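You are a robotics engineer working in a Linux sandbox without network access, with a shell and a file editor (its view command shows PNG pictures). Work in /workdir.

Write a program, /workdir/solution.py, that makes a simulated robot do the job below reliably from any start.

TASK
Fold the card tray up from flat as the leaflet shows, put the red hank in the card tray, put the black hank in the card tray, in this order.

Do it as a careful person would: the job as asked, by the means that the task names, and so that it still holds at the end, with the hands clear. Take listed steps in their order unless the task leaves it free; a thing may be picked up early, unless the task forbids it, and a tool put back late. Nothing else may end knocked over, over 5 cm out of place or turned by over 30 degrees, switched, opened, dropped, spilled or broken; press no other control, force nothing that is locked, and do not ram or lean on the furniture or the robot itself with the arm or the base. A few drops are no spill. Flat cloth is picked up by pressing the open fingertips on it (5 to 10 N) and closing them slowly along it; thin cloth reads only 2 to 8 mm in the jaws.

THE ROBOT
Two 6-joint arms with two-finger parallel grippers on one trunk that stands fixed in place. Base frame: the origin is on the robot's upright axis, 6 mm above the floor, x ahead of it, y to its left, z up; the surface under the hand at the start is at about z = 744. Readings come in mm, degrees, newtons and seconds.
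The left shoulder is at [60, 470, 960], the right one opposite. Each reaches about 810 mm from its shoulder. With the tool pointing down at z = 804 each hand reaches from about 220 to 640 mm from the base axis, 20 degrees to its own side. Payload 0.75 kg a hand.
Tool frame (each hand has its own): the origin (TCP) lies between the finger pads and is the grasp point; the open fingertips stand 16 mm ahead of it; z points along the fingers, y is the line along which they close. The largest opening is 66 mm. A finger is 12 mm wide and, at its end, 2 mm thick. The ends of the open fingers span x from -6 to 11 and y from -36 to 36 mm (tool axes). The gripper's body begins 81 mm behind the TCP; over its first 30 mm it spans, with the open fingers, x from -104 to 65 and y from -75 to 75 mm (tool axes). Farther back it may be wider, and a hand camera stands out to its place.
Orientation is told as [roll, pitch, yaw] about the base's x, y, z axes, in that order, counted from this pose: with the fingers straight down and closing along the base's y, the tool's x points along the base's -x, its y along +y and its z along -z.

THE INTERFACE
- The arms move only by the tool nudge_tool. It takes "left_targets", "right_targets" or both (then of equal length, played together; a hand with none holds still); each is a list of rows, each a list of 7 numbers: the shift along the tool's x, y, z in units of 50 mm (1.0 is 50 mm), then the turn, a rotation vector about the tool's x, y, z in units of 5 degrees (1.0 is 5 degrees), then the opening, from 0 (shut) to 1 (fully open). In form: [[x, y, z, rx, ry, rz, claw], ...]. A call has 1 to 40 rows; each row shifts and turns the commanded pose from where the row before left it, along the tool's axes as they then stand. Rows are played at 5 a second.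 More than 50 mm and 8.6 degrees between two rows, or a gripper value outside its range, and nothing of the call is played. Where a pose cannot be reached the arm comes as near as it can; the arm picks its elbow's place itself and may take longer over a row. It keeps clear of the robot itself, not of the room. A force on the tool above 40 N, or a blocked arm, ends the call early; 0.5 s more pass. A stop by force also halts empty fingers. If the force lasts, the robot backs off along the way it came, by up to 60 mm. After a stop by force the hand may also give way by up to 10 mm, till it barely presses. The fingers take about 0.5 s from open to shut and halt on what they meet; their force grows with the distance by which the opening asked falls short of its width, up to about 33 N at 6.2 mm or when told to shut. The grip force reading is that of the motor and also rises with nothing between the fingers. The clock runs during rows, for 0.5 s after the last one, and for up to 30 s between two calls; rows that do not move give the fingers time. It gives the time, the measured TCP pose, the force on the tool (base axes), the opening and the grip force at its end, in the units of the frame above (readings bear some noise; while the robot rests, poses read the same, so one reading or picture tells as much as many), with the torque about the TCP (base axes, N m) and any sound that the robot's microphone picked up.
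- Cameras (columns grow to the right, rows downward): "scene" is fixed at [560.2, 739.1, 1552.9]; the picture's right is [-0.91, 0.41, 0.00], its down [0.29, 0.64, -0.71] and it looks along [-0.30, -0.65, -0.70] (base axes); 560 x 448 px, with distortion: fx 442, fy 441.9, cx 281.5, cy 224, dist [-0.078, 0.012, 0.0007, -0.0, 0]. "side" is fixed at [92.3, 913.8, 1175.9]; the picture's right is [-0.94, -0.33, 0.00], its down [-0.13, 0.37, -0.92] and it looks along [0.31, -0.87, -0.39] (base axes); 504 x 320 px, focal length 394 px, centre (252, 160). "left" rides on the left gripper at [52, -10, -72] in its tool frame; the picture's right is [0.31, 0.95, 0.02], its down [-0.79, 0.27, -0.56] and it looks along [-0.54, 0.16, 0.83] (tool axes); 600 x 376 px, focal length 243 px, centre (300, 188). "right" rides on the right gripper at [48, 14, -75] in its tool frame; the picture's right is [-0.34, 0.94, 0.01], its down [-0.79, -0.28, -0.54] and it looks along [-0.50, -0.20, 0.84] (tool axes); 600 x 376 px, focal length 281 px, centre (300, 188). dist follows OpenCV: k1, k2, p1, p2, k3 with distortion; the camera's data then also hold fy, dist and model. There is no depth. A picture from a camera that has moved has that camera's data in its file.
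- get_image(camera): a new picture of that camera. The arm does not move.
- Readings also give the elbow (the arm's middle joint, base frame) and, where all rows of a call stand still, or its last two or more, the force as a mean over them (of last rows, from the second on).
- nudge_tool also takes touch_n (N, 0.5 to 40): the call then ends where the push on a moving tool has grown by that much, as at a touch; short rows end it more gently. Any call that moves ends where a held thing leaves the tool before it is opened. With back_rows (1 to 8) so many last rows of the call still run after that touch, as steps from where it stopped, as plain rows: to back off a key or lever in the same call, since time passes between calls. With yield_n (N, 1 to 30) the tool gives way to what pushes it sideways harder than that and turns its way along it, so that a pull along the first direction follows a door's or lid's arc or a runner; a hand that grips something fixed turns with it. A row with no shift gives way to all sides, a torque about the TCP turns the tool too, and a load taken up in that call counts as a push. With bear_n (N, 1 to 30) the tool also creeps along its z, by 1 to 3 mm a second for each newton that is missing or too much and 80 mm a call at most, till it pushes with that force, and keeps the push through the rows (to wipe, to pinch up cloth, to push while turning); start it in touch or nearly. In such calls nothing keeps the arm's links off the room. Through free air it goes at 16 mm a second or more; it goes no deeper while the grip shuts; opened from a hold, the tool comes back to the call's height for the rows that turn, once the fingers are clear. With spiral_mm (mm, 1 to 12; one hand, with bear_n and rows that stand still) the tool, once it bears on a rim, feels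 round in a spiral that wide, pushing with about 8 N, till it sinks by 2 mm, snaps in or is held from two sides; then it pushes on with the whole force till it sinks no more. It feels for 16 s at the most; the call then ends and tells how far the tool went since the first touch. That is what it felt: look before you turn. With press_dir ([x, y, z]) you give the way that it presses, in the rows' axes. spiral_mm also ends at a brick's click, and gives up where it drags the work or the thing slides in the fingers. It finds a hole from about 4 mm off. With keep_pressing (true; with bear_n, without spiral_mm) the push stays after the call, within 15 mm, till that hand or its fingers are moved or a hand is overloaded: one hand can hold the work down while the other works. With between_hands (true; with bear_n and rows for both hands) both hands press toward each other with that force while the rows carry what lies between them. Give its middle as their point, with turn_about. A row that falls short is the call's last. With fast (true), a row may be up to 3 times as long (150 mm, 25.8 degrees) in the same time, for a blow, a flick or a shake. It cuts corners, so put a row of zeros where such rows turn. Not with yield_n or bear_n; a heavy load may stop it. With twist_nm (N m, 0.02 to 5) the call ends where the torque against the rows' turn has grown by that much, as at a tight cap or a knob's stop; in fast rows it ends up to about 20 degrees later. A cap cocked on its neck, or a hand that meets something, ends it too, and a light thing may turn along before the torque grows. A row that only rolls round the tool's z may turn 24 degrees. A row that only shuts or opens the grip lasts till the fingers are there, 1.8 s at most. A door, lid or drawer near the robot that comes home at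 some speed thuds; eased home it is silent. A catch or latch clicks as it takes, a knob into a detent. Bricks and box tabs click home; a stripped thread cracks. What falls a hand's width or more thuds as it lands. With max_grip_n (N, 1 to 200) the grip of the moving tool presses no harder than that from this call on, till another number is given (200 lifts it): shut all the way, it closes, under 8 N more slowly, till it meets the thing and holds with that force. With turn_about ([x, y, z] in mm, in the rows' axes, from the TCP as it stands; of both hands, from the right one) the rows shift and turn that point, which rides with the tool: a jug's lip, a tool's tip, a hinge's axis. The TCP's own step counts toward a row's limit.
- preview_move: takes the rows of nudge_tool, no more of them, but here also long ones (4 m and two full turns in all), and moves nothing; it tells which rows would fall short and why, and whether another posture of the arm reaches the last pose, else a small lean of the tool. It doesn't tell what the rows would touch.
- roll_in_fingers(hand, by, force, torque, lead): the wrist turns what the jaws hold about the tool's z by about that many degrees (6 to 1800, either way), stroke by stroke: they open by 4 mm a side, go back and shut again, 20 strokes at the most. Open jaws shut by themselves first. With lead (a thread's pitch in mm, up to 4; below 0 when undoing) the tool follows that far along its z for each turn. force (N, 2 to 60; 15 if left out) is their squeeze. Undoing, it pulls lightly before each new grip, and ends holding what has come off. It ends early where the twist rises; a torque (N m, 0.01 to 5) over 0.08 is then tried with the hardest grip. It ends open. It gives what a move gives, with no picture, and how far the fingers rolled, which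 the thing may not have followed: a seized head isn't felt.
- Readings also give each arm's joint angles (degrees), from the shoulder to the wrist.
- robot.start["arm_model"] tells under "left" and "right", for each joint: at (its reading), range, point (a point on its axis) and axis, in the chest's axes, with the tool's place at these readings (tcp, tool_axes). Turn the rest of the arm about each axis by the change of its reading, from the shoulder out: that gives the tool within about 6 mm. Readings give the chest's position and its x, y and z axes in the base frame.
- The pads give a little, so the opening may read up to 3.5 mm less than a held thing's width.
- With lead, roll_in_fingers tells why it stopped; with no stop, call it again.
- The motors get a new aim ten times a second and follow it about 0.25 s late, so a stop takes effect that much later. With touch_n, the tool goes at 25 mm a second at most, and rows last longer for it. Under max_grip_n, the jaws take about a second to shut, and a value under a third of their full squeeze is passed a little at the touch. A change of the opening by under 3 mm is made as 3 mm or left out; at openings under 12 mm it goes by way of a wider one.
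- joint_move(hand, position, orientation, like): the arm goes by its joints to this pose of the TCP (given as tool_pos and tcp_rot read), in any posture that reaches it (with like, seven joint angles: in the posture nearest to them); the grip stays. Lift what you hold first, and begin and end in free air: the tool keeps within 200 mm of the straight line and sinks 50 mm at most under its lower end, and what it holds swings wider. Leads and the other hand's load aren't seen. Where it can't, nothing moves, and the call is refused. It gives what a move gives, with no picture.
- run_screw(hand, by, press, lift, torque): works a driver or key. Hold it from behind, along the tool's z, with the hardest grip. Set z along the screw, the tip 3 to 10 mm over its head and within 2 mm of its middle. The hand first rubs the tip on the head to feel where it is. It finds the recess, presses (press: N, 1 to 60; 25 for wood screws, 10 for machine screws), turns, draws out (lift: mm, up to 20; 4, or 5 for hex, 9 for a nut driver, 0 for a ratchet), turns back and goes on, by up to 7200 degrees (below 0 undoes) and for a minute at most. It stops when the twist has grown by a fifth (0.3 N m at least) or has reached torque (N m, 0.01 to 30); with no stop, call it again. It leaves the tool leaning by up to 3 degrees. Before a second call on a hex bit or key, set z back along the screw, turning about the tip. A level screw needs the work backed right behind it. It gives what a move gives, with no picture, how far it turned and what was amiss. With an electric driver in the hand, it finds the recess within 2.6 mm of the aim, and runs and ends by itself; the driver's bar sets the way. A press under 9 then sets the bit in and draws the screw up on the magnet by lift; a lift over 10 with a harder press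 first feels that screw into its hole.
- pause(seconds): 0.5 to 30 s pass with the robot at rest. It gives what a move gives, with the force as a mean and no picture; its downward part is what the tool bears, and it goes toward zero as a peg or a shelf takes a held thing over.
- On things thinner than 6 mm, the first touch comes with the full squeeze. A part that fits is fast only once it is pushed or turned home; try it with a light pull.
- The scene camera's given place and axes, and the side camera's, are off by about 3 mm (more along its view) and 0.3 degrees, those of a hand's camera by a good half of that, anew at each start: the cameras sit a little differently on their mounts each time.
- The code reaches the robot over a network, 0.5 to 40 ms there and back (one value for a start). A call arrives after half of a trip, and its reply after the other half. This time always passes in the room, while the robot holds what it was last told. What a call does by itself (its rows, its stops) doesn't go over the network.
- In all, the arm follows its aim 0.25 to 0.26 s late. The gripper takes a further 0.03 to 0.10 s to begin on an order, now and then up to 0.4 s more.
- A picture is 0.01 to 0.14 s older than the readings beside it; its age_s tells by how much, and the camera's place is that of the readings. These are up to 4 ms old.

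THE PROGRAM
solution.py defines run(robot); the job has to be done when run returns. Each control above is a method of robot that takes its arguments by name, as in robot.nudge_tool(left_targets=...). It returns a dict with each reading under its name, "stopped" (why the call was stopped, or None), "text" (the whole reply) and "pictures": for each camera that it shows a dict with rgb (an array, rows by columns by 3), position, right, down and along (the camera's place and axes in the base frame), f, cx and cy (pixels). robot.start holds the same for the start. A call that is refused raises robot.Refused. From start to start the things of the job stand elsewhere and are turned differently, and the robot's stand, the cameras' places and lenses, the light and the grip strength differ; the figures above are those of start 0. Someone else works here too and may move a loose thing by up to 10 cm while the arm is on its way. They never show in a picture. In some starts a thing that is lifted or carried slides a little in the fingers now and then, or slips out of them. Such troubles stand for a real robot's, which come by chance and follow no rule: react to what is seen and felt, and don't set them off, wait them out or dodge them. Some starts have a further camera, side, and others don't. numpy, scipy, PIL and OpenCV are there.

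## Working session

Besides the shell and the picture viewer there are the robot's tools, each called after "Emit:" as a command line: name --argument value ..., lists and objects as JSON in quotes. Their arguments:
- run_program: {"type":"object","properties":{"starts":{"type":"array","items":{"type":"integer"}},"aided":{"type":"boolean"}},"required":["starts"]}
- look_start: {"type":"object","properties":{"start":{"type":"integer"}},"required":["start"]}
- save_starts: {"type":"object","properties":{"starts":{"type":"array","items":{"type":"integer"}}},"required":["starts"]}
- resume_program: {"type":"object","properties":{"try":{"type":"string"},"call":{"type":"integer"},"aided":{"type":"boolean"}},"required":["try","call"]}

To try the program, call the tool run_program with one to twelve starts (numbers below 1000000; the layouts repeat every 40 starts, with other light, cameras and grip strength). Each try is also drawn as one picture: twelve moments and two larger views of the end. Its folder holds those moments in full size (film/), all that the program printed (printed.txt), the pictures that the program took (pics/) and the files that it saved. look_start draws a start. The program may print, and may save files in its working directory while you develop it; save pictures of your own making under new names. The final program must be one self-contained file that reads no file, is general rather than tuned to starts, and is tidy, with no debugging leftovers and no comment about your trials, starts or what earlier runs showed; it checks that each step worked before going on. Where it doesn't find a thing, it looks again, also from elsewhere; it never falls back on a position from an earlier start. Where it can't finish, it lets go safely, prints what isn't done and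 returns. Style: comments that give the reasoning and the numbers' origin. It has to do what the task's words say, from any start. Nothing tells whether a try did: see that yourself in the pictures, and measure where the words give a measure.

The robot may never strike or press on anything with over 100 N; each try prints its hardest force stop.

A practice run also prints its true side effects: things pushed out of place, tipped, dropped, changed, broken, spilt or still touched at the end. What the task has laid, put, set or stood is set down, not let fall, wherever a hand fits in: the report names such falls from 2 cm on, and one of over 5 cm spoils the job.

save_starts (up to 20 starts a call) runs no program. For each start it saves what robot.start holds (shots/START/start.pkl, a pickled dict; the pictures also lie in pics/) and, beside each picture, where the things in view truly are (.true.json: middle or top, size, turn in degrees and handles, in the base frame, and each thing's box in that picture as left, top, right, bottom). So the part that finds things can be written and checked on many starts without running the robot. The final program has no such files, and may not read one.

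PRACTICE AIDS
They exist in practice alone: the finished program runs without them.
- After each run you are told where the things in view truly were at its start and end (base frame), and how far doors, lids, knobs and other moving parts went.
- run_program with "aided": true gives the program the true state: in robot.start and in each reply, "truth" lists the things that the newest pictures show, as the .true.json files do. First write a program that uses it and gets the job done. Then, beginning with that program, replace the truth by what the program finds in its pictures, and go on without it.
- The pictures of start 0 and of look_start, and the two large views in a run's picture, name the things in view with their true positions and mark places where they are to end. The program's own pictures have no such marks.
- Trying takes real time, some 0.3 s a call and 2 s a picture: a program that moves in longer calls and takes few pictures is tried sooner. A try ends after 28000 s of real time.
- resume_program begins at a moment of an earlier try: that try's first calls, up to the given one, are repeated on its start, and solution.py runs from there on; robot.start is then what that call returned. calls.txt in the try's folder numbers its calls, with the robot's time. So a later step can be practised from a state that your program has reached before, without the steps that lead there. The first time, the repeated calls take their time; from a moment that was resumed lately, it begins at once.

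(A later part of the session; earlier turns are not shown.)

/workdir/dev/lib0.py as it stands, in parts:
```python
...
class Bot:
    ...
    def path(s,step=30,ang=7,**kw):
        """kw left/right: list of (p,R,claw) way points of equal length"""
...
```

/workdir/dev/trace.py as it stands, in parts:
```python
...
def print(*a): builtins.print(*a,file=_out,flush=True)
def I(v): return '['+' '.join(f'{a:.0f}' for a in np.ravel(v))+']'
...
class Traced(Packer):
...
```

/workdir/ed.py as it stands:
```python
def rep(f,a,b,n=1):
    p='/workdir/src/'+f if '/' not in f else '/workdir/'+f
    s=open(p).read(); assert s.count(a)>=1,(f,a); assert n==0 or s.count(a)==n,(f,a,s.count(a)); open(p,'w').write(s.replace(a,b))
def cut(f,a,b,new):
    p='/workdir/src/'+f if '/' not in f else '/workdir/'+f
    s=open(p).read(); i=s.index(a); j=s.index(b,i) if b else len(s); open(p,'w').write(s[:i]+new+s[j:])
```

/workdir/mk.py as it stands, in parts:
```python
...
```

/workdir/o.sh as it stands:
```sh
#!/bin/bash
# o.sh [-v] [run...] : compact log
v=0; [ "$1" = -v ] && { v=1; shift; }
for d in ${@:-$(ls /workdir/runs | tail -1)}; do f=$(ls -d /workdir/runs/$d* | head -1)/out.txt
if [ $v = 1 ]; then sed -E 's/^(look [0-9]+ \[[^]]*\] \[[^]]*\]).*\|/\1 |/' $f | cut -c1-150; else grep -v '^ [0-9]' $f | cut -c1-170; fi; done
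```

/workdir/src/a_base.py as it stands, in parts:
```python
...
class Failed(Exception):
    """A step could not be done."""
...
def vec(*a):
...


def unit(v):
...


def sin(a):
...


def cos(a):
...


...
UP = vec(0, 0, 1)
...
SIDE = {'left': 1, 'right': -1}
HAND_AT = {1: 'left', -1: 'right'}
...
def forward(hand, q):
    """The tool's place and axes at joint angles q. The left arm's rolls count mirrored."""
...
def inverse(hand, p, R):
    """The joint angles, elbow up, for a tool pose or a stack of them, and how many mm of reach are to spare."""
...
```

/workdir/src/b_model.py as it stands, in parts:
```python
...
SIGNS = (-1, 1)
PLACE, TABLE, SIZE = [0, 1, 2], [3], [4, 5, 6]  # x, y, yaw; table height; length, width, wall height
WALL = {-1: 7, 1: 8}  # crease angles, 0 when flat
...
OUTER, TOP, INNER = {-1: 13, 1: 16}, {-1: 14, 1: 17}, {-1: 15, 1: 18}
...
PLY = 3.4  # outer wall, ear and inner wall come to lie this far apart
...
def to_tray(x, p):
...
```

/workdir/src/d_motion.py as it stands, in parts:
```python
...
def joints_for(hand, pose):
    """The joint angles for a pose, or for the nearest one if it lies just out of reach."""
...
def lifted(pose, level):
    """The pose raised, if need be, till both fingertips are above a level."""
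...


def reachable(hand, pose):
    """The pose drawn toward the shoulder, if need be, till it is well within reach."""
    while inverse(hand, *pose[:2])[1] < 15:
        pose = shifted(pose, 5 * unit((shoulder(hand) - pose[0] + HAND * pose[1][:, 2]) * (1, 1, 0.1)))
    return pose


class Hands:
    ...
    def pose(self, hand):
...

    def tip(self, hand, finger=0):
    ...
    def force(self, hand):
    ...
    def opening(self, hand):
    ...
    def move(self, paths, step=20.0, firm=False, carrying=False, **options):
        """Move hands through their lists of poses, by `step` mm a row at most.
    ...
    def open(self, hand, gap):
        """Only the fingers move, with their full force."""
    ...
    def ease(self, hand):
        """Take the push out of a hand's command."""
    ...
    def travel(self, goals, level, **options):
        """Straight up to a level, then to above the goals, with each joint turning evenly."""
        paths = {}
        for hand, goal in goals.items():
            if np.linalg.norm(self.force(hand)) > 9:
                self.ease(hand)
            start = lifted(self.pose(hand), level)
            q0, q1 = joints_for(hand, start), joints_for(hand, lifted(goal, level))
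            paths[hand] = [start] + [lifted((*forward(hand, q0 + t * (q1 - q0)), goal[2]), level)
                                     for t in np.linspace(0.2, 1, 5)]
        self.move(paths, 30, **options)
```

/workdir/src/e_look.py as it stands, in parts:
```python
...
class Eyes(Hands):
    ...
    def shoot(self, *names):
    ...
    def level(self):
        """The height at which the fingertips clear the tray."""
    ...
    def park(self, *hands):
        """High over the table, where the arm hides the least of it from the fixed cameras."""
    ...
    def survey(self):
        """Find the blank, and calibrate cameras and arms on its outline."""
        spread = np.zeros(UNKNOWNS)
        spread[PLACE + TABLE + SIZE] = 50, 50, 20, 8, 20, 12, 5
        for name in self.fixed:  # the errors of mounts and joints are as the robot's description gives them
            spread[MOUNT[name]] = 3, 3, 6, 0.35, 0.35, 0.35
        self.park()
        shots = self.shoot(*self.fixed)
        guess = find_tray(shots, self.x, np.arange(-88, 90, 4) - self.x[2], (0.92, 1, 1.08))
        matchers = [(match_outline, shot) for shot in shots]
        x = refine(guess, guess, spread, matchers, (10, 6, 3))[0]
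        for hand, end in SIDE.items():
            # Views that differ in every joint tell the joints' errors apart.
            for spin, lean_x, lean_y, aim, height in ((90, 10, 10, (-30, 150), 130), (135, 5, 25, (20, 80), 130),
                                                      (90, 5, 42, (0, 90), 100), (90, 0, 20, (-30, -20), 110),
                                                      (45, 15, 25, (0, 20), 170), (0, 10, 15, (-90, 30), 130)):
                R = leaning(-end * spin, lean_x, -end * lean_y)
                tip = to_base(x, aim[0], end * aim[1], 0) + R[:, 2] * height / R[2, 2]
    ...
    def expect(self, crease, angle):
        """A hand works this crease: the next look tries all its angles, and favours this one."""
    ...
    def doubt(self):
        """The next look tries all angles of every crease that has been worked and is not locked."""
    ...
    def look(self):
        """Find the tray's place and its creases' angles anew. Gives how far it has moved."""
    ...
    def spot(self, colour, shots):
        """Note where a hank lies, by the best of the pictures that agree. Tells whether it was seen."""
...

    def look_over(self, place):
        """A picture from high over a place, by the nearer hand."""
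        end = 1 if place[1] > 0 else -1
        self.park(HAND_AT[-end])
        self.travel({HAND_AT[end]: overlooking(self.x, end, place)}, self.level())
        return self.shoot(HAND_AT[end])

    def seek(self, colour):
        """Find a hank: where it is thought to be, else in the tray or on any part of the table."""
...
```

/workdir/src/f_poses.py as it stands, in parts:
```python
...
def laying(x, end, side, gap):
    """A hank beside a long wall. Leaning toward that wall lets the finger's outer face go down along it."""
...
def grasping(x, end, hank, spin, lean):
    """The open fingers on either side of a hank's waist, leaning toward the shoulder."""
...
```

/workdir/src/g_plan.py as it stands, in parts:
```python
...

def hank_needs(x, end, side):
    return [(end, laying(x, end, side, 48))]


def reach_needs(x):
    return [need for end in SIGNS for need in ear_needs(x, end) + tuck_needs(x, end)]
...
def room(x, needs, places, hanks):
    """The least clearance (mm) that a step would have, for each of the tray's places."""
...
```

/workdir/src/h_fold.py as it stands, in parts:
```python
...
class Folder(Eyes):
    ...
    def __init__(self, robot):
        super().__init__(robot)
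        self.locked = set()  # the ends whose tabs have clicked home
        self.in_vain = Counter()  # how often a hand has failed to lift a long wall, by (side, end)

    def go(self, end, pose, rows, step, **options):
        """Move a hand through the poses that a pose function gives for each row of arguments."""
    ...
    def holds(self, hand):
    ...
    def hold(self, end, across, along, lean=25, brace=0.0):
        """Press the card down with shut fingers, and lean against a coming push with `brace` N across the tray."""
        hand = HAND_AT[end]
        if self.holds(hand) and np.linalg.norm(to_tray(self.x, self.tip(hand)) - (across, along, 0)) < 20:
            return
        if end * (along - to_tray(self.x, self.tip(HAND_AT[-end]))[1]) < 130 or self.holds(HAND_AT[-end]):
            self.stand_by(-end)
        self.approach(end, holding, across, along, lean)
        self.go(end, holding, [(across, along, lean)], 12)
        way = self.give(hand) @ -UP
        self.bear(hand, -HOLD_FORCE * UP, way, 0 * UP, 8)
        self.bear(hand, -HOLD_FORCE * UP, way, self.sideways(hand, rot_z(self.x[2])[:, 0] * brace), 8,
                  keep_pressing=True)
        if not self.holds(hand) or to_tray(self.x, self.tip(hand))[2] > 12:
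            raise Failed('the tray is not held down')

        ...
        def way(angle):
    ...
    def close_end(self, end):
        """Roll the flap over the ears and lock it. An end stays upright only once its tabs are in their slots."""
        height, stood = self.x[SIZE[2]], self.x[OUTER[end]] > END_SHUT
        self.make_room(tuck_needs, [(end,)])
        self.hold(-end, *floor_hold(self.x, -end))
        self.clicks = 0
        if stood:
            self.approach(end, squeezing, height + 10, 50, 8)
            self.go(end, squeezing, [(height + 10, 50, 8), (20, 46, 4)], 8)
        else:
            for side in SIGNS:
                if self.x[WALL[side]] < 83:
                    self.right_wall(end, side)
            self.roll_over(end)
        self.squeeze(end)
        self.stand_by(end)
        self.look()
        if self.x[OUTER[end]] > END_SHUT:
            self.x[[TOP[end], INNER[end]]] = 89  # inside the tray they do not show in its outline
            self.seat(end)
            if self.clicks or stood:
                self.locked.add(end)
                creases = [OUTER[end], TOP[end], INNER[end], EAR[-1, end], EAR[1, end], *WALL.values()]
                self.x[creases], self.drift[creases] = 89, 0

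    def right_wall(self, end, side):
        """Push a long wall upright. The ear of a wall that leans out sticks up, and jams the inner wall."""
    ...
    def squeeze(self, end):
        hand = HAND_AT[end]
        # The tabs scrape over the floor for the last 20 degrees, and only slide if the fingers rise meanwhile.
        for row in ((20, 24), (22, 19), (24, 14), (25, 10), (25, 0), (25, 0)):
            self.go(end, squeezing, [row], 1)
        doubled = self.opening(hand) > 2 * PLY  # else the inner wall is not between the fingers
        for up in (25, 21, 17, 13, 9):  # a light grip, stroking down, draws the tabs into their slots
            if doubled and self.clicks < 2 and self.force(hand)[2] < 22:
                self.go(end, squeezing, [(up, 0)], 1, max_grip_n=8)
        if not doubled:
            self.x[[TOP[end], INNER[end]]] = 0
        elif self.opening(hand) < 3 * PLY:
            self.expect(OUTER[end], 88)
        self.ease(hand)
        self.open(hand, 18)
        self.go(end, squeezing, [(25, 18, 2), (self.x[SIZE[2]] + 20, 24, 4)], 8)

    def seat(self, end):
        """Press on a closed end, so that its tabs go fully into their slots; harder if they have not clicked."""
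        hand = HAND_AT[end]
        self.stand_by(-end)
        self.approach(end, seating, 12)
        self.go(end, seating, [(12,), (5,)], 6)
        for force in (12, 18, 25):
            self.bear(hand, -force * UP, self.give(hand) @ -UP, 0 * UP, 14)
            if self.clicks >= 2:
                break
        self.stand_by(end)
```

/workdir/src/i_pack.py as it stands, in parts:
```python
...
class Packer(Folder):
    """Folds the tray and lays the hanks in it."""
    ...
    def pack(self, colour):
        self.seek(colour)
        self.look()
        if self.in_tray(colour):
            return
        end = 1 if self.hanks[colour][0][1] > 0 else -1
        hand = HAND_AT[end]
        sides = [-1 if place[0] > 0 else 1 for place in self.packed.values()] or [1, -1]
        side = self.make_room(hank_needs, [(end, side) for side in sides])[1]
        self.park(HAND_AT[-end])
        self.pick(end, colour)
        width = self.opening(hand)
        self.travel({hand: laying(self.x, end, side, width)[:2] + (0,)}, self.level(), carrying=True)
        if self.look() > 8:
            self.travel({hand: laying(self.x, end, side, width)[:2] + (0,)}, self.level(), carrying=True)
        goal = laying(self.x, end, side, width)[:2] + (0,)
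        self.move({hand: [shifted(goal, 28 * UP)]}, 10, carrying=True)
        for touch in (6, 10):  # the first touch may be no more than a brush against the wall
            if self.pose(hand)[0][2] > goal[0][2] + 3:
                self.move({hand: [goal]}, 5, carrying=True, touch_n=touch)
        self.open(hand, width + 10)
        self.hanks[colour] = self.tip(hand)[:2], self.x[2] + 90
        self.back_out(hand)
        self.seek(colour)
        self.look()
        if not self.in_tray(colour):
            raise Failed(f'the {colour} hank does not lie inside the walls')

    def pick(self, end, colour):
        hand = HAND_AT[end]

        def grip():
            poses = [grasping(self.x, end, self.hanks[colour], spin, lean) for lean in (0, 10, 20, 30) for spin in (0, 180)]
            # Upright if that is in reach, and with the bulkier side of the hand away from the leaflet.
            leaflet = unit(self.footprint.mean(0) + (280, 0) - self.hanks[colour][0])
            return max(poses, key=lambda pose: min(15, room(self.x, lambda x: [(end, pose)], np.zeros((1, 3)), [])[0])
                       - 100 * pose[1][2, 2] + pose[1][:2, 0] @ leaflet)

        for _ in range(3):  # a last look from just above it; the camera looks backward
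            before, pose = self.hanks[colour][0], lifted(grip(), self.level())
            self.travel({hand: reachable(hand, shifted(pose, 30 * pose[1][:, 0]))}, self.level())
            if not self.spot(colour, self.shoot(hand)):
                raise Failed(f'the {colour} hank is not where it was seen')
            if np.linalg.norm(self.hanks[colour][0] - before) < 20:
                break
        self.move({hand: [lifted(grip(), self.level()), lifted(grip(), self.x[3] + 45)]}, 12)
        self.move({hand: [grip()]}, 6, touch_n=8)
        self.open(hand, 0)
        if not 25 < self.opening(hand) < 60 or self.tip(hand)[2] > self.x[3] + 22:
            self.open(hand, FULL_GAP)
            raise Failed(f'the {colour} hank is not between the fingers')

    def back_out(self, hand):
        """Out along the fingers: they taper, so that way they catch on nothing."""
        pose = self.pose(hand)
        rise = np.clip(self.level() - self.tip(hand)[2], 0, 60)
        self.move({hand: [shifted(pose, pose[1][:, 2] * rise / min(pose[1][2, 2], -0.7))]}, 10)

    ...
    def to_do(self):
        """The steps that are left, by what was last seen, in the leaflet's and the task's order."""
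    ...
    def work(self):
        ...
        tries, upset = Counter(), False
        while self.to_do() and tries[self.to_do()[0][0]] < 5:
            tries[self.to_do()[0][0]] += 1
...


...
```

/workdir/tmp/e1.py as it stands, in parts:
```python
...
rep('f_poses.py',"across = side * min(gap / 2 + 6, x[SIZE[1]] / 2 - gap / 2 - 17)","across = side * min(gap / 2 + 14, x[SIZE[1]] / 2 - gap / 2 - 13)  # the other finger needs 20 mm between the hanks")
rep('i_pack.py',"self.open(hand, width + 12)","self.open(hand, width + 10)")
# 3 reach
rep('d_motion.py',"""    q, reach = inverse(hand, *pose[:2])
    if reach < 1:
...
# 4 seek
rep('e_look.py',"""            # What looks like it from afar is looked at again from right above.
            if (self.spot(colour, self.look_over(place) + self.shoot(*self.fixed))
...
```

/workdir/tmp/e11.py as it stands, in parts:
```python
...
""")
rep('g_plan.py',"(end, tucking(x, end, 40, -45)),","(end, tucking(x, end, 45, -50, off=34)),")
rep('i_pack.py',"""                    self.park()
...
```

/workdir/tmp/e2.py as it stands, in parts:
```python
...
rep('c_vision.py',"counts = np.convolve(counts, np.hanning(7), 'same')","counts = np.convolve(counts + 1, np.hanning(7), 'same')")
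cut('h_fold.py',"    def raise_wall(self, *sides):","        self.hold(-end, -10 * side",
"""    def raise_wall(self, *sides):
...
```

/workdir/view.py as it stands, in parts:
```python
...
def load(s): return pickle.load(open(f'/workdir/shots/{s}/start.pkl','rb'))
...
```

Emit:
resume_program --try "057_start132" --call 474 --aided true

```text
start 132: the program ran to its end; ended at 753 s after 6 calls; force stops 0; side effects: lead tray is still touched; lead tray left side is still touched; lead tray left inner is still touched; picture: runs/058_start132/film.png
truly, at the start (base frame, mm): card tray middle [413.0, -61.0, 757.0], turned -113.0 degrees; red hank middle [601.0, 181.0, 769.0], turned -28.0 degrees; card tray inside top [416.0, -62.0, 759.0], turned -113.0 degrees; black hank middle [468.0, -437.0, 769.0], turned -24.0 degrees; card tray right inner wall middle [333.0, -246.0, 757.0], turned to 0.0 degrees (shut 90.0, open 0.0); card tray right back ear middle [440.0, -227.0, 757.0], turned to 0.0 degrees (shut 90.0, open 0.0); card tray right wall top middle [345.0, -219.0, 757.0], turned to 0.0 degrees (shut 90.0, open 0.0); card tray right outer wall middle [357.0, -192.0, 757.0], turned to 0.0 degrees (shut 90.0, open 0.0); card tray right front ear middle [273.0, -156.0, 757.0], turned to 0.0 degrees (shut 90.0, open 0.0); card tray back wall middle [498.0, -97.0, 757.0], turned to 0.0 degrees (shut 90.0, open 0.0); card tray front wall middle [328.0, -24.0, 757.0], turned to 0.0 degrees (shut 90.0, open 0.0); leaflet middle [742.0, -146.0, 889.0], turned -95.0 degrees
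truly, at the end (base frame, mm): card tray middle [437.0, -2.0, 757.0], turned -87.0 degrees; red hank middle [601.0, 181.0, 769.0], turned -28.0 degrees; card tray inside top [441.0, -2.0, 759.0], turned -87.0 degrees; black hank middle [468.0, -437.0, 769.0], turned -24.0 degrees; card tray left inner wall middle [431.0, 107.0, 785.0], turned to 100.7 degrees (shut 90.0, open 0.0); card tray left outer wall middle [431.0, 113.0, 784.0], turned to 90.5 degrees (shut 90.0, open 0.0); card tray left wall top middle [431.0, 110.0, 811.0], turned to 79.7 degrees (shut 90.0, open 0.0); card tray left back ear middle [468.0, 112.0, 783.0], turned to 90.0 degrees (shut 90.0, open 0.0); card tray right front ear middle [407.0, -117.0, 783.0], turned to 89.6 degrees (shut 90.0, open 0.0); card tray right inner wall middle [444.0, -111.0, 785.0], turned to 95.8 degrees (shut 90.0, open 0.0); card tray left front ear middle [394.0, 108.0, 783.0], turned to 90.0 degrees (shut 90.0, open 0.0); card tray right outer wall middle [444.0, -118.0, 784.0], turned to 89.5 degrees (shut 90.0, open 0.0); card tray right wall top middle [444.0, -115.0, 810.0], turned to 83.3 degrees (shut 90.0, open 0.0); card tray front wall middle [371.0, -6.0, 784.0], turned to 88.7 degrees (shut 90.0, open 0.0); card tray right back ear middle [481.0, -113.0, 783.0], turned to 89.6 degrees (shut 90.0, open 0.0); card tray back wall middle [504.0, 2.0, 784.0], turned to 88.7 degrees (shut 90.0, open 0.0)
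truly, parts that move: card tray right inner wall turns from 90 (shut) to 0 (open) degrees: 0 at the start, 0 to 110.2 on the way, 95.8 at the end; card tray right back ear turns from 90 (shut) to 0 (open) degrees: 0 at the start, -21.7 to 140.3 on the way, 89.6 at the end; card tray right wall top turns from 90 (shut) to 0 (open) degrees: 0 at the start, 0 to 98 on the way, 83.3 at the end; card tray right outer wall turns from 90 (shut) to 0 (open) degrees: 0 at the start, 0 to 91.8 on the way, 89.5 at the end; card tray right front ear turns from 90 (shut) to 0 (open) degrees: 0 at the start, -14.6 to 141.4 on the way, 89.6 at the end; card tray back wall turns from 90 (shut) to 0 (open) degrees: 0 at the start, 0 to 144 on the way, 88.7 at the end; card tray front wall turns from 90 (shut) to 0 (open) degrees: 0 at the start, 0 to 141.6 on the way, 88.7 at the end; card tray left front ear turns from 90 (shut) to 0 (open) degrees: 0 at the start, -14.6 to 140.4 on the way, 90 at the end
```

```bash
cd /workdir && cat runs/058_start132/out.txt; bash o.sh -v 057_start126 | awk "/== close_end.-1/{c++} /== close_end.1/{c=-9} c>=1" | grep -E "tucki|squee|seat|bear|look" | cut -c1-120 | sed -n 5,40p
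```

```text
 440 l squee[25 0] e[-0 0 -1] [10 113 24] f[4 -5 -2] g8.4 F88 B88 lf90 lb90 rf90 rb90 Lo90 Lt70 Li110 Ro90 Rt83 Ri96 |436,-2 y4
 441 l shift [10 113 24] f[-3 2 -0] g12.2 Li109 |436,-1 y4
 442 l squee[25 0] e[1 -0 1] [11 113 26] f[-3 2 0] g8.8 Li110
 443 l squee[21 0] e[3 -1 5] [13 112 26] f[-0 3 0] g8.8 |437,-2 y3
 444 l squee[17 0] e[4 -1 8] [14 112 25] f[-4 4 10] g8.8 
   >> 445 ['heard: click, click']
 445 l squee[13 0] e[4 -1 11] [15 112 24] f[-8 10 20] g8.8 F89 B89 Lt80 Li101
END call 445 t=753 real=784 F89 B89 lf90 lb90 rf90 rb90 Lo90 Lt80 Li101 Ro90 Rt83 Ri96 |437,-2 y3
look 366 [0.97] [391 -29 3] |393,-30 y3
look 376 [0.99] [390 -28 3] |393,-30 y3
 377 r tucki[45 -53 31 0 38] e[0 1 -0] [10 -249 49] f[1 -1 1] g59.8 
 378 r tucki[86 1 31 0] e[1 -2 0] [11 -148 82] f[-3 -1 1] g59.7 F80 B81 lb81 rf88 rb88 Ro84 Rt3 Ri3
 379 r tucki[90 20 36 0] e[1 -2 -1] [11 -131 84] f[-3 -3 1] g59.6 rf90 rb90 Ro90 Rt8 Ri6
 380 r tucki[90 45 42 0] e[2 -4 -0] [12 -114 81] f[-4 -5 1] g59.3 rf105 rb107 Ro93 Rt19 Ri13
 381 r tucki[89 65 41 0] e[2 2 1] [12 -100 69] f[-2 -4 2] g59.5 Rt41
 382 r tucki[85 80 38 1] e[-2 5 3] [8 -94 61] f[2 -1 4] g51.6 rf95 rb94 Ro91 Rt55 Ri12
 383 r tucki[85 95 34 1] e[-3 5 1] [8 -95 54] f[-4 -0 4] g43.6 F81 B82 rf97 rb95 Rt69 Ri13
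 384 r tucki[85 110 28 1] e[-2 5 3] [8 -98 52] f[-4 -0 8] g35.2 F82 B83 rf98 rb96 Rt76 Ri16
 385 r tucki[86 122 20 1] e[-2 2 -2] [8 -104 46] f[1 5 6] g27.2 F83 rf89 rb89 Ro87 Rt80 Ri39
 387 r tucki[87 135 14 1] e[-2 3 -0] [8 -106 48] f[-5 -3 3] g21.4 F84 B84 Ro88 Rt72 Ri55
 388 r tucki[88 150 17 1] e[1 1 -3] [11 -108 42] f[-2 1 5] g18.7 lb82 Rt82 Ri73
 390 r tucki[89 150 45 1] e[1 -1 -1] [11 -102 22] f[-2 -0 3] g32.3 Ri70
 391 r squee[20 24] e[2 0 1] [12 -104 21] f[-1 -1 1] g23.6 Rt84 Ri76
 392 r squee[22 19] e[-3 1 -2] [7 -106 20] f[6 8 -2] g20.4 Ro89 Rt85 Ri80
 393 r squee[24 14] e[-3 2 -3] [7 -107 21] f[1 2 -4] g16.1 rf90 rb90 Rt78 Ri92 |393,-30 y2
 395 r squee[25 10] e[-3 1 -3] [7 -110 22] f[-1 1 2] g8.2 lb81 Ro90 Rt67 Ri113
 396 r squee[25 0] e[-3 1 -3] [7 -110 22] f[-7 -5 8] g8.1 Rt68 Ri112
 397 r squee[25 0] e[-3 1 -3] [7 -110 22] f[-7 -2 1] g8.1 
 398 r squee[25 0] e[-3 1 -3] [7 -110 22] f[-6 -2 -0] g8.8 
 399 r squee[21 0] e[-0 2 1] [9 -110 22] f[-7 -4 3] g8.8 |394,-30 y3
 400 r squee[17 0] e[0 1 3] [10 -110 20] f[-7 1 7] g8.9 Rt72 Ri108
 401 r squee[13 0] e[2 1 3] [12 -110 16] f[-2 0 9] g9.1 Rt74 Ri106
 402 r squee[9 0] e[3 1 2] [13 -110 11] f[-0 2 8] g9.2 Rt75
 405 r squee[77 24 4] e[5 -1 2] [15 -109 79] f[2 1 -2] g24.0 Rt74
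look 410 [0.96] [392 -27 3] |394,-30 y3
look 417 [0.99] [391 -27 3] |394,-30 y3
 418 r seati[5] e[1 0 -0] [11 -109 62] f[0 0 2] g0.0 
 419 r bear [10 -109 60] f[2 0 13] g0.0 F87 B87 lf84 lb84 Lo44 Rt82 Ri98
```

```bash
cd /workdir && cat > tmp/e3.py <<'EOF'
import sys; sys.path.insert(0,'/workdir')
from ed import *
cut('h_fold.py',"        doubled = self.opening(hand) > 2 * PLY","        self.ease(hand)\n        self.open(hand, 18)",
"""        thickness = self.opening(hand)
        if thickness < 2 * PLY:  # the inner wall is not between the fingers
            self.x[[TOP[end], INNER[end]]] = 0
        else:
            self.stroke(end, thickness)
""")
rep('h_fold.py',"    def seat(self, end):","""    def stroke(self, end, thickness):
        \"\"\"A light grip, stroking down, draws the tabs into their slots. A tight one clamps the inner wall fast.\"\"\"
        hand = HAND_AT[end]
        self.go(end, squeezing, [(25, 0)], 1, max_grip_n=8)
        if self.opening(hand) < thickness + 0.3:  # the fingers have not eased, so they take hold anew
            self.open(hand, 12)
            self.go(end, squeezing, [(25, 0)] * 6, 10, max_grip_n=8)
        for up in (21, 17, 13, 9):
            if self.clicks < 2 and self.force(hand)[2] < 22:  # a stroke adds up to 15 N
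                self.go(end, squeezing, [(up, 0)], 1, max_grip_n=8)
        if self.opening(hand) < 3 * PLY:
            self.expect(OUTER[end], 88)

    def seat(self, end):""")
rep('h_fold.py',"""        self.clicks = 0
        if stood:""","""        if stood:""")
rep('h_fold.py',"""            for side in SIGNS:
                if self.x[WALL[side]] < 83:
                    self.right_wall(end, side)
""","""            for side in () if self.locked else SIGNS:  # a locked end keeps both long walls upright
                self.right_wall(end, side)
""")
rep('h_fold.py',"""            self.seat(end)
            if self.clicks or stood:
                self.locked.add(end)
""","""            self.seat(end)
            self.seated[end] += 1
            if self.clicks or self.seated[end] > 3:  # still upright after so many goes, its clicks went unheard
                self.locked.add(end)
                self.clicks = 0
""")
rep('h_fold.py',"""        self.in_vain = Counter()""","""        self.seated = Counter()  # how often each end has been pressed down
        self.in_vain = Counter()""")
rep('d_motion.py','''def reachable(hand, pose):
    """The pose drawn toward the shoulder, if need be, till it is well within reach."""
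    while inverse(hand, *pose[:2])[1] < 15:''','''def reachable(hand, pose, spare=15):
    """The pose drawn toward the shoulder, if need be, till some mm of reach are to spare."""
    while inverse(hand, *pose[:2])[1] < spare:''')
rep('d_motion.py',"""            start = lifted(self.pose(hand), level)
            q0, q1 = joints_for(hand, start), joints_for(hand, lifted(goal, level))
            paths[hand] = [start] + [lifted((*forward(hand, q0 + t * (q1 - q0)), goal[2]), level)
                                     for t in np.linspace(0.2, 1, 5)]
""","""            start = reachable(hand, lifted(self.pose(hand), level), 6)
            q0, q1 = joints_for(hand, start), joints_for(hand, lifted(goal, level))
            paths[hand] = [start] + [lifted((*forward(hand, q0 + t * (q1 - q0)), goal[2]), level)
                                     for t in np.linspace(0.2, 1, 5)]
""")
cut('i_pack.py',"        width = self.opening(hand)\n","        self.seek(colour)\n        self.look()\n        if not self.in_tray",
"""        self.lay(end, side, colour)
""")
rep('i_pack.py',"""        hand = HAND_AT[end]
        sides = [""","""        sides = [""")
rep('i_pack.py',"    def back_out(self, hand):","""    def lay(self, end, side, colour):
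        \"\"\"Lower the hank till it touches, and let go only below the walls' tops.\"\"\"
        hand, width = HAND_AT[end], self.opening(HAND_AT[end])
        for _ in range(4):
            self.travel({hand: laying(self.x, end, side, width)[:2] + (0,)}, self.level(), carrying=True)
            if self.look() > 8:
                continue
            goal = laying(self.x, end, side, width)[:2] + (0,)
            self.move({hand: [lifted(goal, self.level() - 5)]}, 10, carrying=True)
            for touch in (6, 8, 10):  # the first touches may be no more than a brush against the wall
                if self.pose(hand)[0][2] > goal[0][2] + touch - 3:
                    self.move({hand: [goal]}, 5, carrying=True, touch_n=touch)
            if to_tray(self.x, self.tip(hand))[2] < self.x[SIZE[2]] - 6:
                self.open(hand, width + 10)
                self.hanks[colour] = self.tip(hand)[:2], self.x[2] + 90
                return self.back_out(hand)
        raise Failed(f'the {colour} hank does not go into the tray')

    def back_out(self, hand):""")
rep('i_pack.py',"""        self.move({hand: [lifted(grip(), self.level()), lifted(grip(), self.x[3] + 45)]}, 12)
        self.move({hand: [grip()]}, 6, touch_n=8)
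""","""        pose = grip()
        self.travel({hand: pose}, self.level())
        self.move({hand: [lifted(pose, self.x[3] + 45)]}, 12)
        self.move({hand: [pose]}, 6, touch_n=8)
""")
rep('i_pack.py',"""            # Upright if that is in reach, and with the bulkier side of the hand away from the leaflet.
            leaflet = unit(self.footprint.mean(0) + (280, 0) - self.hanks[colour][0])
            return max(poses, key=lambda pose: min(15, room(self.x, lambda x: [(end, pose)], np.zeros((1, 3)), [])[0])
                       - 100 * pose[1][2, 2] + pose[1][:2, 0] @ leaflet)
""","""            # Upright if that is in reach, with the hand's bulkier side away from the leaflet, and turning little.
            facing = unit(self.footprint.mean(0) + (280, 0) - self.hanks[colour][0]) + 0.3 * self.pose(hand)[1][:2, 0]
            return max(poses, key=lambda pose: min(25, room(self.x, lambda x: [(end, pose)], np.zeros((1, 3)), [])[0])
                       - 100 * pose[1][2, 2] + pose[1][:2, 0] @ facing)
""")
rep('g_plan.py',"""def hank_needs(x, end, side):
    return [(end, laying(x, end, side, 48))]
""","""def hank_needs(x, end, side):
    \"\"\"A finger needs 35 mm between the tray and a hank that is to be picked up.\"\"\"
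    corners = np.array([(1, 1, 0), (1, -1, 0), (-1, -1, 0), (-1, 1, 0)]) * (x[SIZE][[1, 0, 2]] / 2 + 35) + x[3] * UP
    return [(end, laying(x, end, side, 48)), (None, np.linspace(corners, np.roll(corners, 1, 0), 7).reshape(-1, 3))]
""")
rep('i_pack.py',"tries[self.to_do()[0][0]] < 5","tries[self.to_do()[0][0]] < 6")
EOF
python tmp/e3.py && python mk.py && sed -n 1,95p src/i_pack.py; python - <<'EOF'
import pickle
s=pickle.load(open('/workdir/shots/0/start.pkl','rb'))
for h in ('left','right'): print([j['range'] for j in s['arm_model'][h]['joints']] if 'joints' in s['arm_model'][h] else s['arm_model'][h])
EOF
```

```text
# ---------------------------------------------------------------- the whole job

class Packer(Folder):
    """Folds the tray and lays the hanks in it."""

    def __init__(self, robot):
        super().__init__(robot)
        self.packed = {}  # colour -> where that hank lies in the tray (tray axes)

    def in_tray(self, colour):
        """Note a hank as packed if it was last seen with both ends inside the walls."""
        middle, heading = self.hanks[colour]
        ends = to_tray(self.x, vec(*middle, 0) + np.outer(SIGNS, 52 * rot_z(heading)[:, 0]))
        if (abs(ends[:, :2]) < self.x[SIZE][1::-1] / 2 - 10).all():
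            self.packed[colour] = ends.mean(0)
            del self.hanks[colour]
        return colour in self.packed

    def pack(self, colour):
        self.seek(colour)
        self.look()
        if self.in_tray(colour):
            return
        end = 1 if self.hanks[colour][0][1] > 0 else -1
        sides = [-1 if place[0] > 0 else 1 for place in self.packed.values()] or [1, -1]
        side = self.make_room(hank_needs, [(end, side) for side in sides])[1]
        self.park(HAND_AT[-end])
        self.pick(end, colour)
        self.lay(end, side, colour)
        self.seek(colour)
        self.look()
        if not self.in_tray(colour):
            raise Failed(f'the {colour} hank does not lie inside the walls')

    def pick(self, end, colour):
        hand = HAND_AT[end]

        def grip():
            poses = [grasping(self.x, end, self.hanks[colour], spin, lean) for lean in (0, 10, 20, 30) for spin in (0, 180)]
            # Upright if that is in reach, with the hand's bulkier side away from the leaflet, and turning little.
            facing = unit(self.footprint.mean(0) + (280, 0) - self.hanks[colour][0]) + 0.3 * self.pose(hand)[1][:2, 0]
            return max(poses, key=lambda pose: min(25, room(self.x, lambda x: [(end, pose)], np.zeros((1, 3)), [])[0])
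                       - 100 * pose[1][2, 2] + pose[1][:2, 0] @ facing)

        for _ in range(3):  # a last look from just above it; the camera looks backward
            before, pose = self.hanks[colour][0], lifted(grip(), self.level())
            self.travel({hand: reachable(hand, shifted(pose, 30 * pose[1][:, 0]))}, self.level())
            if not self.spot(colour, self.shoot(hand)):
                raise Failed(f'the {colour} hank is not where it was seen')
            if np.linalg.norm(self.hanks[colour][0] - before) < 20:
                break
        pose = grip()
        self.travel({hand: pose}, self.level())
        self.move({hand: [lifted(pose, self.x[3] + 45)]}, 12)
        self.move({hand: [pose]}, 6, touch_n=8)
        self.open(hand, 0)
        if not 25 < self.opening(hand) < 60 or self.tip(hand)[2] > self.x[3] + 22:
            self.open(hand, FULL_GAP)
            raise Failed(f'the {colour} hank is not between the fingers')

    def lay(self, end, side, colour):
        """Lower the hank till it touches, and let go only below the walls' tops."""
        hand, width = HAND_AT[end], self.opening(HAND_AT[end])
        for _ in range(4):
            self.travel({hand: laying(self.x, end, side, width)[:2] + (0,)}, self.level(), carrying=True)
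            if self.look() > 8:
                continue
            goal = laying(self.x, end, side, width)[:2] + (0,)
            self.move({hand: [lifted(goal, self.level() - 5)]}, 10, carrying=True)
            for touch in (6, 8, 10):  # the first touches may be no more than a brush against the wall
                if self.pose(hand)[0][2] > goal[0][2] + touch - 3:
                    self.move({hand: [goal]}, 5, carrying=True, touch_n=touch)
            if to_tray(self.x, self.tip(hand))[2] < self.x[SIZE[2]] - 6:
                self.open(hand, width + 10)
                self.hanks[colour] = self.tip(hand)[:2], self.x[2] + 90
                return self.back_out(hand)
        raise Failed(f'the {colour} hank does not go into the tray')

    def back_out(self, hand):
        """Out along the fingers: they taper, so that way they catch on nothing."""
        pose = self.pose(hand)
        rise = np.clip(self.level() - self.tip(hand)[2], 0, 60)
        self.move({hand: [shifted(pose, pose[1][:, 2] * rise / min(pose[1][2, 2], -0.7))]}, 10)

    def let_go(self):
        """After a mishap: stop pushing, set down what is carried, and take the hands off the work."""
        for hand in sorted(SIDE, key=self.holds):
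            with suppress(Failed, self.robot.Refused):
                self.ease(hand)
                if self.carries(hand):
                    drop = self.tip(hand)[2] - self.x[3] - 6
                    self.move({hand: [shifted(self.pose(hand), -drop * UP)]}, 5, touch_n=8)
                if self.opening(hand) > self.gap[hand] + 0.8:
                    self.open(hand, self.opening(hand) + 14)
                self.back_out(hand)
{'at': [41.72, 11.75, 0.0, 84.8, 0.15, 84.44, 41.54], 'range': [[-175.0, 175.0], [-104.0, 70.0], [0.0, 0.0], [2.0, 178.0], [-175.0, 175.0], [-105.0, 126.0], [-175.0, 175.0]], 'point': [[60.0, 470.0, -48.1], [60.0, 470.0, 0.0], [60.0, 470.0, 0.0], [149.1, 390.5, 281.6], [297.4, 258.3, 258.8], [371.6, 192.2, 247.4], [370.0, 193.2, 142.7]], 'axis': [[0.0, 0.0, -1.0], [0.6655, 0.7464, 0.0], [0.0, 0.0, 0.0], [0.6655, 0.7464, 0.0], [-0.7415, 0.6612, 0.114], [0.6653, 0.7466, -0.0027], [0.0146, -0.0094, 0.9999]], 'slides': [False, False, False, False, False, False, False], 'tcp': [368.7, 194.1, 47.7], 'tool_axes': [[-0.9999, 0.0021, 0.0138], [0.0022, 1.0, 0.0094], [-0.0138, 0.0094, -0.9999]]}
{'at': [60.42, 14.34, 0.0, 70.36, 0.04, 96.29, 60.01], 'range': [[-175.0, 175.0], [-104.0, 70.0], [0.0, 0.0], [2.0, 178.0], [-175.0, 175.0], [-105.0, 126.0], [-175.0, 175.0]], 'point': [[60.0, -470.0, -48.0], [60.0, -470.0, 0.0], [60.0, -470.0, 0.0], [125.2, -355.2, 275.9], [223.5, -182.0, 294.4], [272.6, -95.4, 303.6], [271.7, -97.0, 198.9]], 'axis': [[0.0, 0.0, 1.0], [-0.8697, 0.4936, 0.0], [0.0, 0.0, 0.0], [-0.8697, 0.4936, 0.0], [0.4915, 0.866, 0.0923], [-0.8697, 0.4936, 0.0007], [-0.0092, -0.0148, -0.9998]], 'slides': [False, False, False, False, False, False, False], 'tcp': [270.9, -98.4, 103.9], 'tool_axes': [[-0.9999, -0.0064, 0.0085], [-0.0065, 0.9999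, -0.0148], [-0.0084, -0.0148, -0.9999]]}
```

```bash
cd /workdir && cat > tmp/e4.py <<'EOF'
import sys; sys.path.insert(0,'/workdir')
from ed import *
rep('i_pack.py',"""            poses = [grasping(self.x, end, self.hanks[colour], spin, lean) for lean in (0, 10, 20, 30) for spin in (0, 180)]
""","""            poses = [grasping(self.x, end, self.hanks[colour], spin, lean)
                     for lean in range(0, 41, 10) for spin in (0, 180)]
""")
rep('i_pack.py',"""        for _ in range(4):
            self.travel({hand: laying(self.x, end, side, width)[:2] + (0,)}, self.level(), carrying=True)
""","""        for _ in range(4):  # it is carried 10 mm higher, as it may slide down between the fingers
            self.travel({hand: laying(self.x, end, side, width)[:2] + (0,)}, self.level() + 10, carrying=True)
""")
rep('i_pack.py',"lifted(goal, self.level() - 5)","lifted(goal, self.level())")
rep('i_pack.py',"""                    self.park()
                    self.doubt()
                    self.look()
""","""                    self.take_stock()
""")
rep('e_look.py',"    def look_over(self, place):","""    def take_stock(self):
        \"\"\"After a mishap: look at everything anew, with the arms out of the way.\"\"\"
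        self.park()
        self.doubt()
        self.look()
        shots = self.shoot(*self.fixed)
        for colour in self.hanks:
            self.spot(colour, shots)

    def look_over(self, place):""")
EOF
python tmp/e4.py; cat > dev/chaos.py <<'EOF'

_run=run
def run(robot):
    rng=np.random.default_rng(int(abs(sum(robot.start['left_tool_pos']))*10))
    noside=rng.random()<.6
    if noside: robot.start['pictures'].pop('side',None)
    k=int(rng.choice([0,0,rng.integers(0,30),rng.integers(0,30)])); after=rng.random()<.6; a=rng.uniform(0,360); d=vec(cos(a),sin(a),0)*rng.uniform(40,95)+(0,0,rng.uniform(-15,15)); n=[0]
    print('CHAOS noside',noside,k,after,I(d))
    def approach(s,end,pose,*row):
        free=not any(s.holds(h) or (s.gap[h]==0 and s.opening(h)>1) for h in SIDE); now=free and 0<=k<=n[0]; n[0]+=1
        if now: n[0]=-999; print('== draw CORRUPT call',s.robot.n,pose.__name__)
        if now and not after: s.x[PLACE]+=d
        Packer.approach(s,end,pose,*row)
        if now and after: s.x[PLACE]+=d; s.travel({HAND_AT[end]: pose(s.x, end, *row)}, s.level())
    Traced.approach=approach
    _run(robot)
EOF
python mk.py x=dev/chaos.py; ls runs/057_*/pics | grep -c 000_side
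```

```text
24
```

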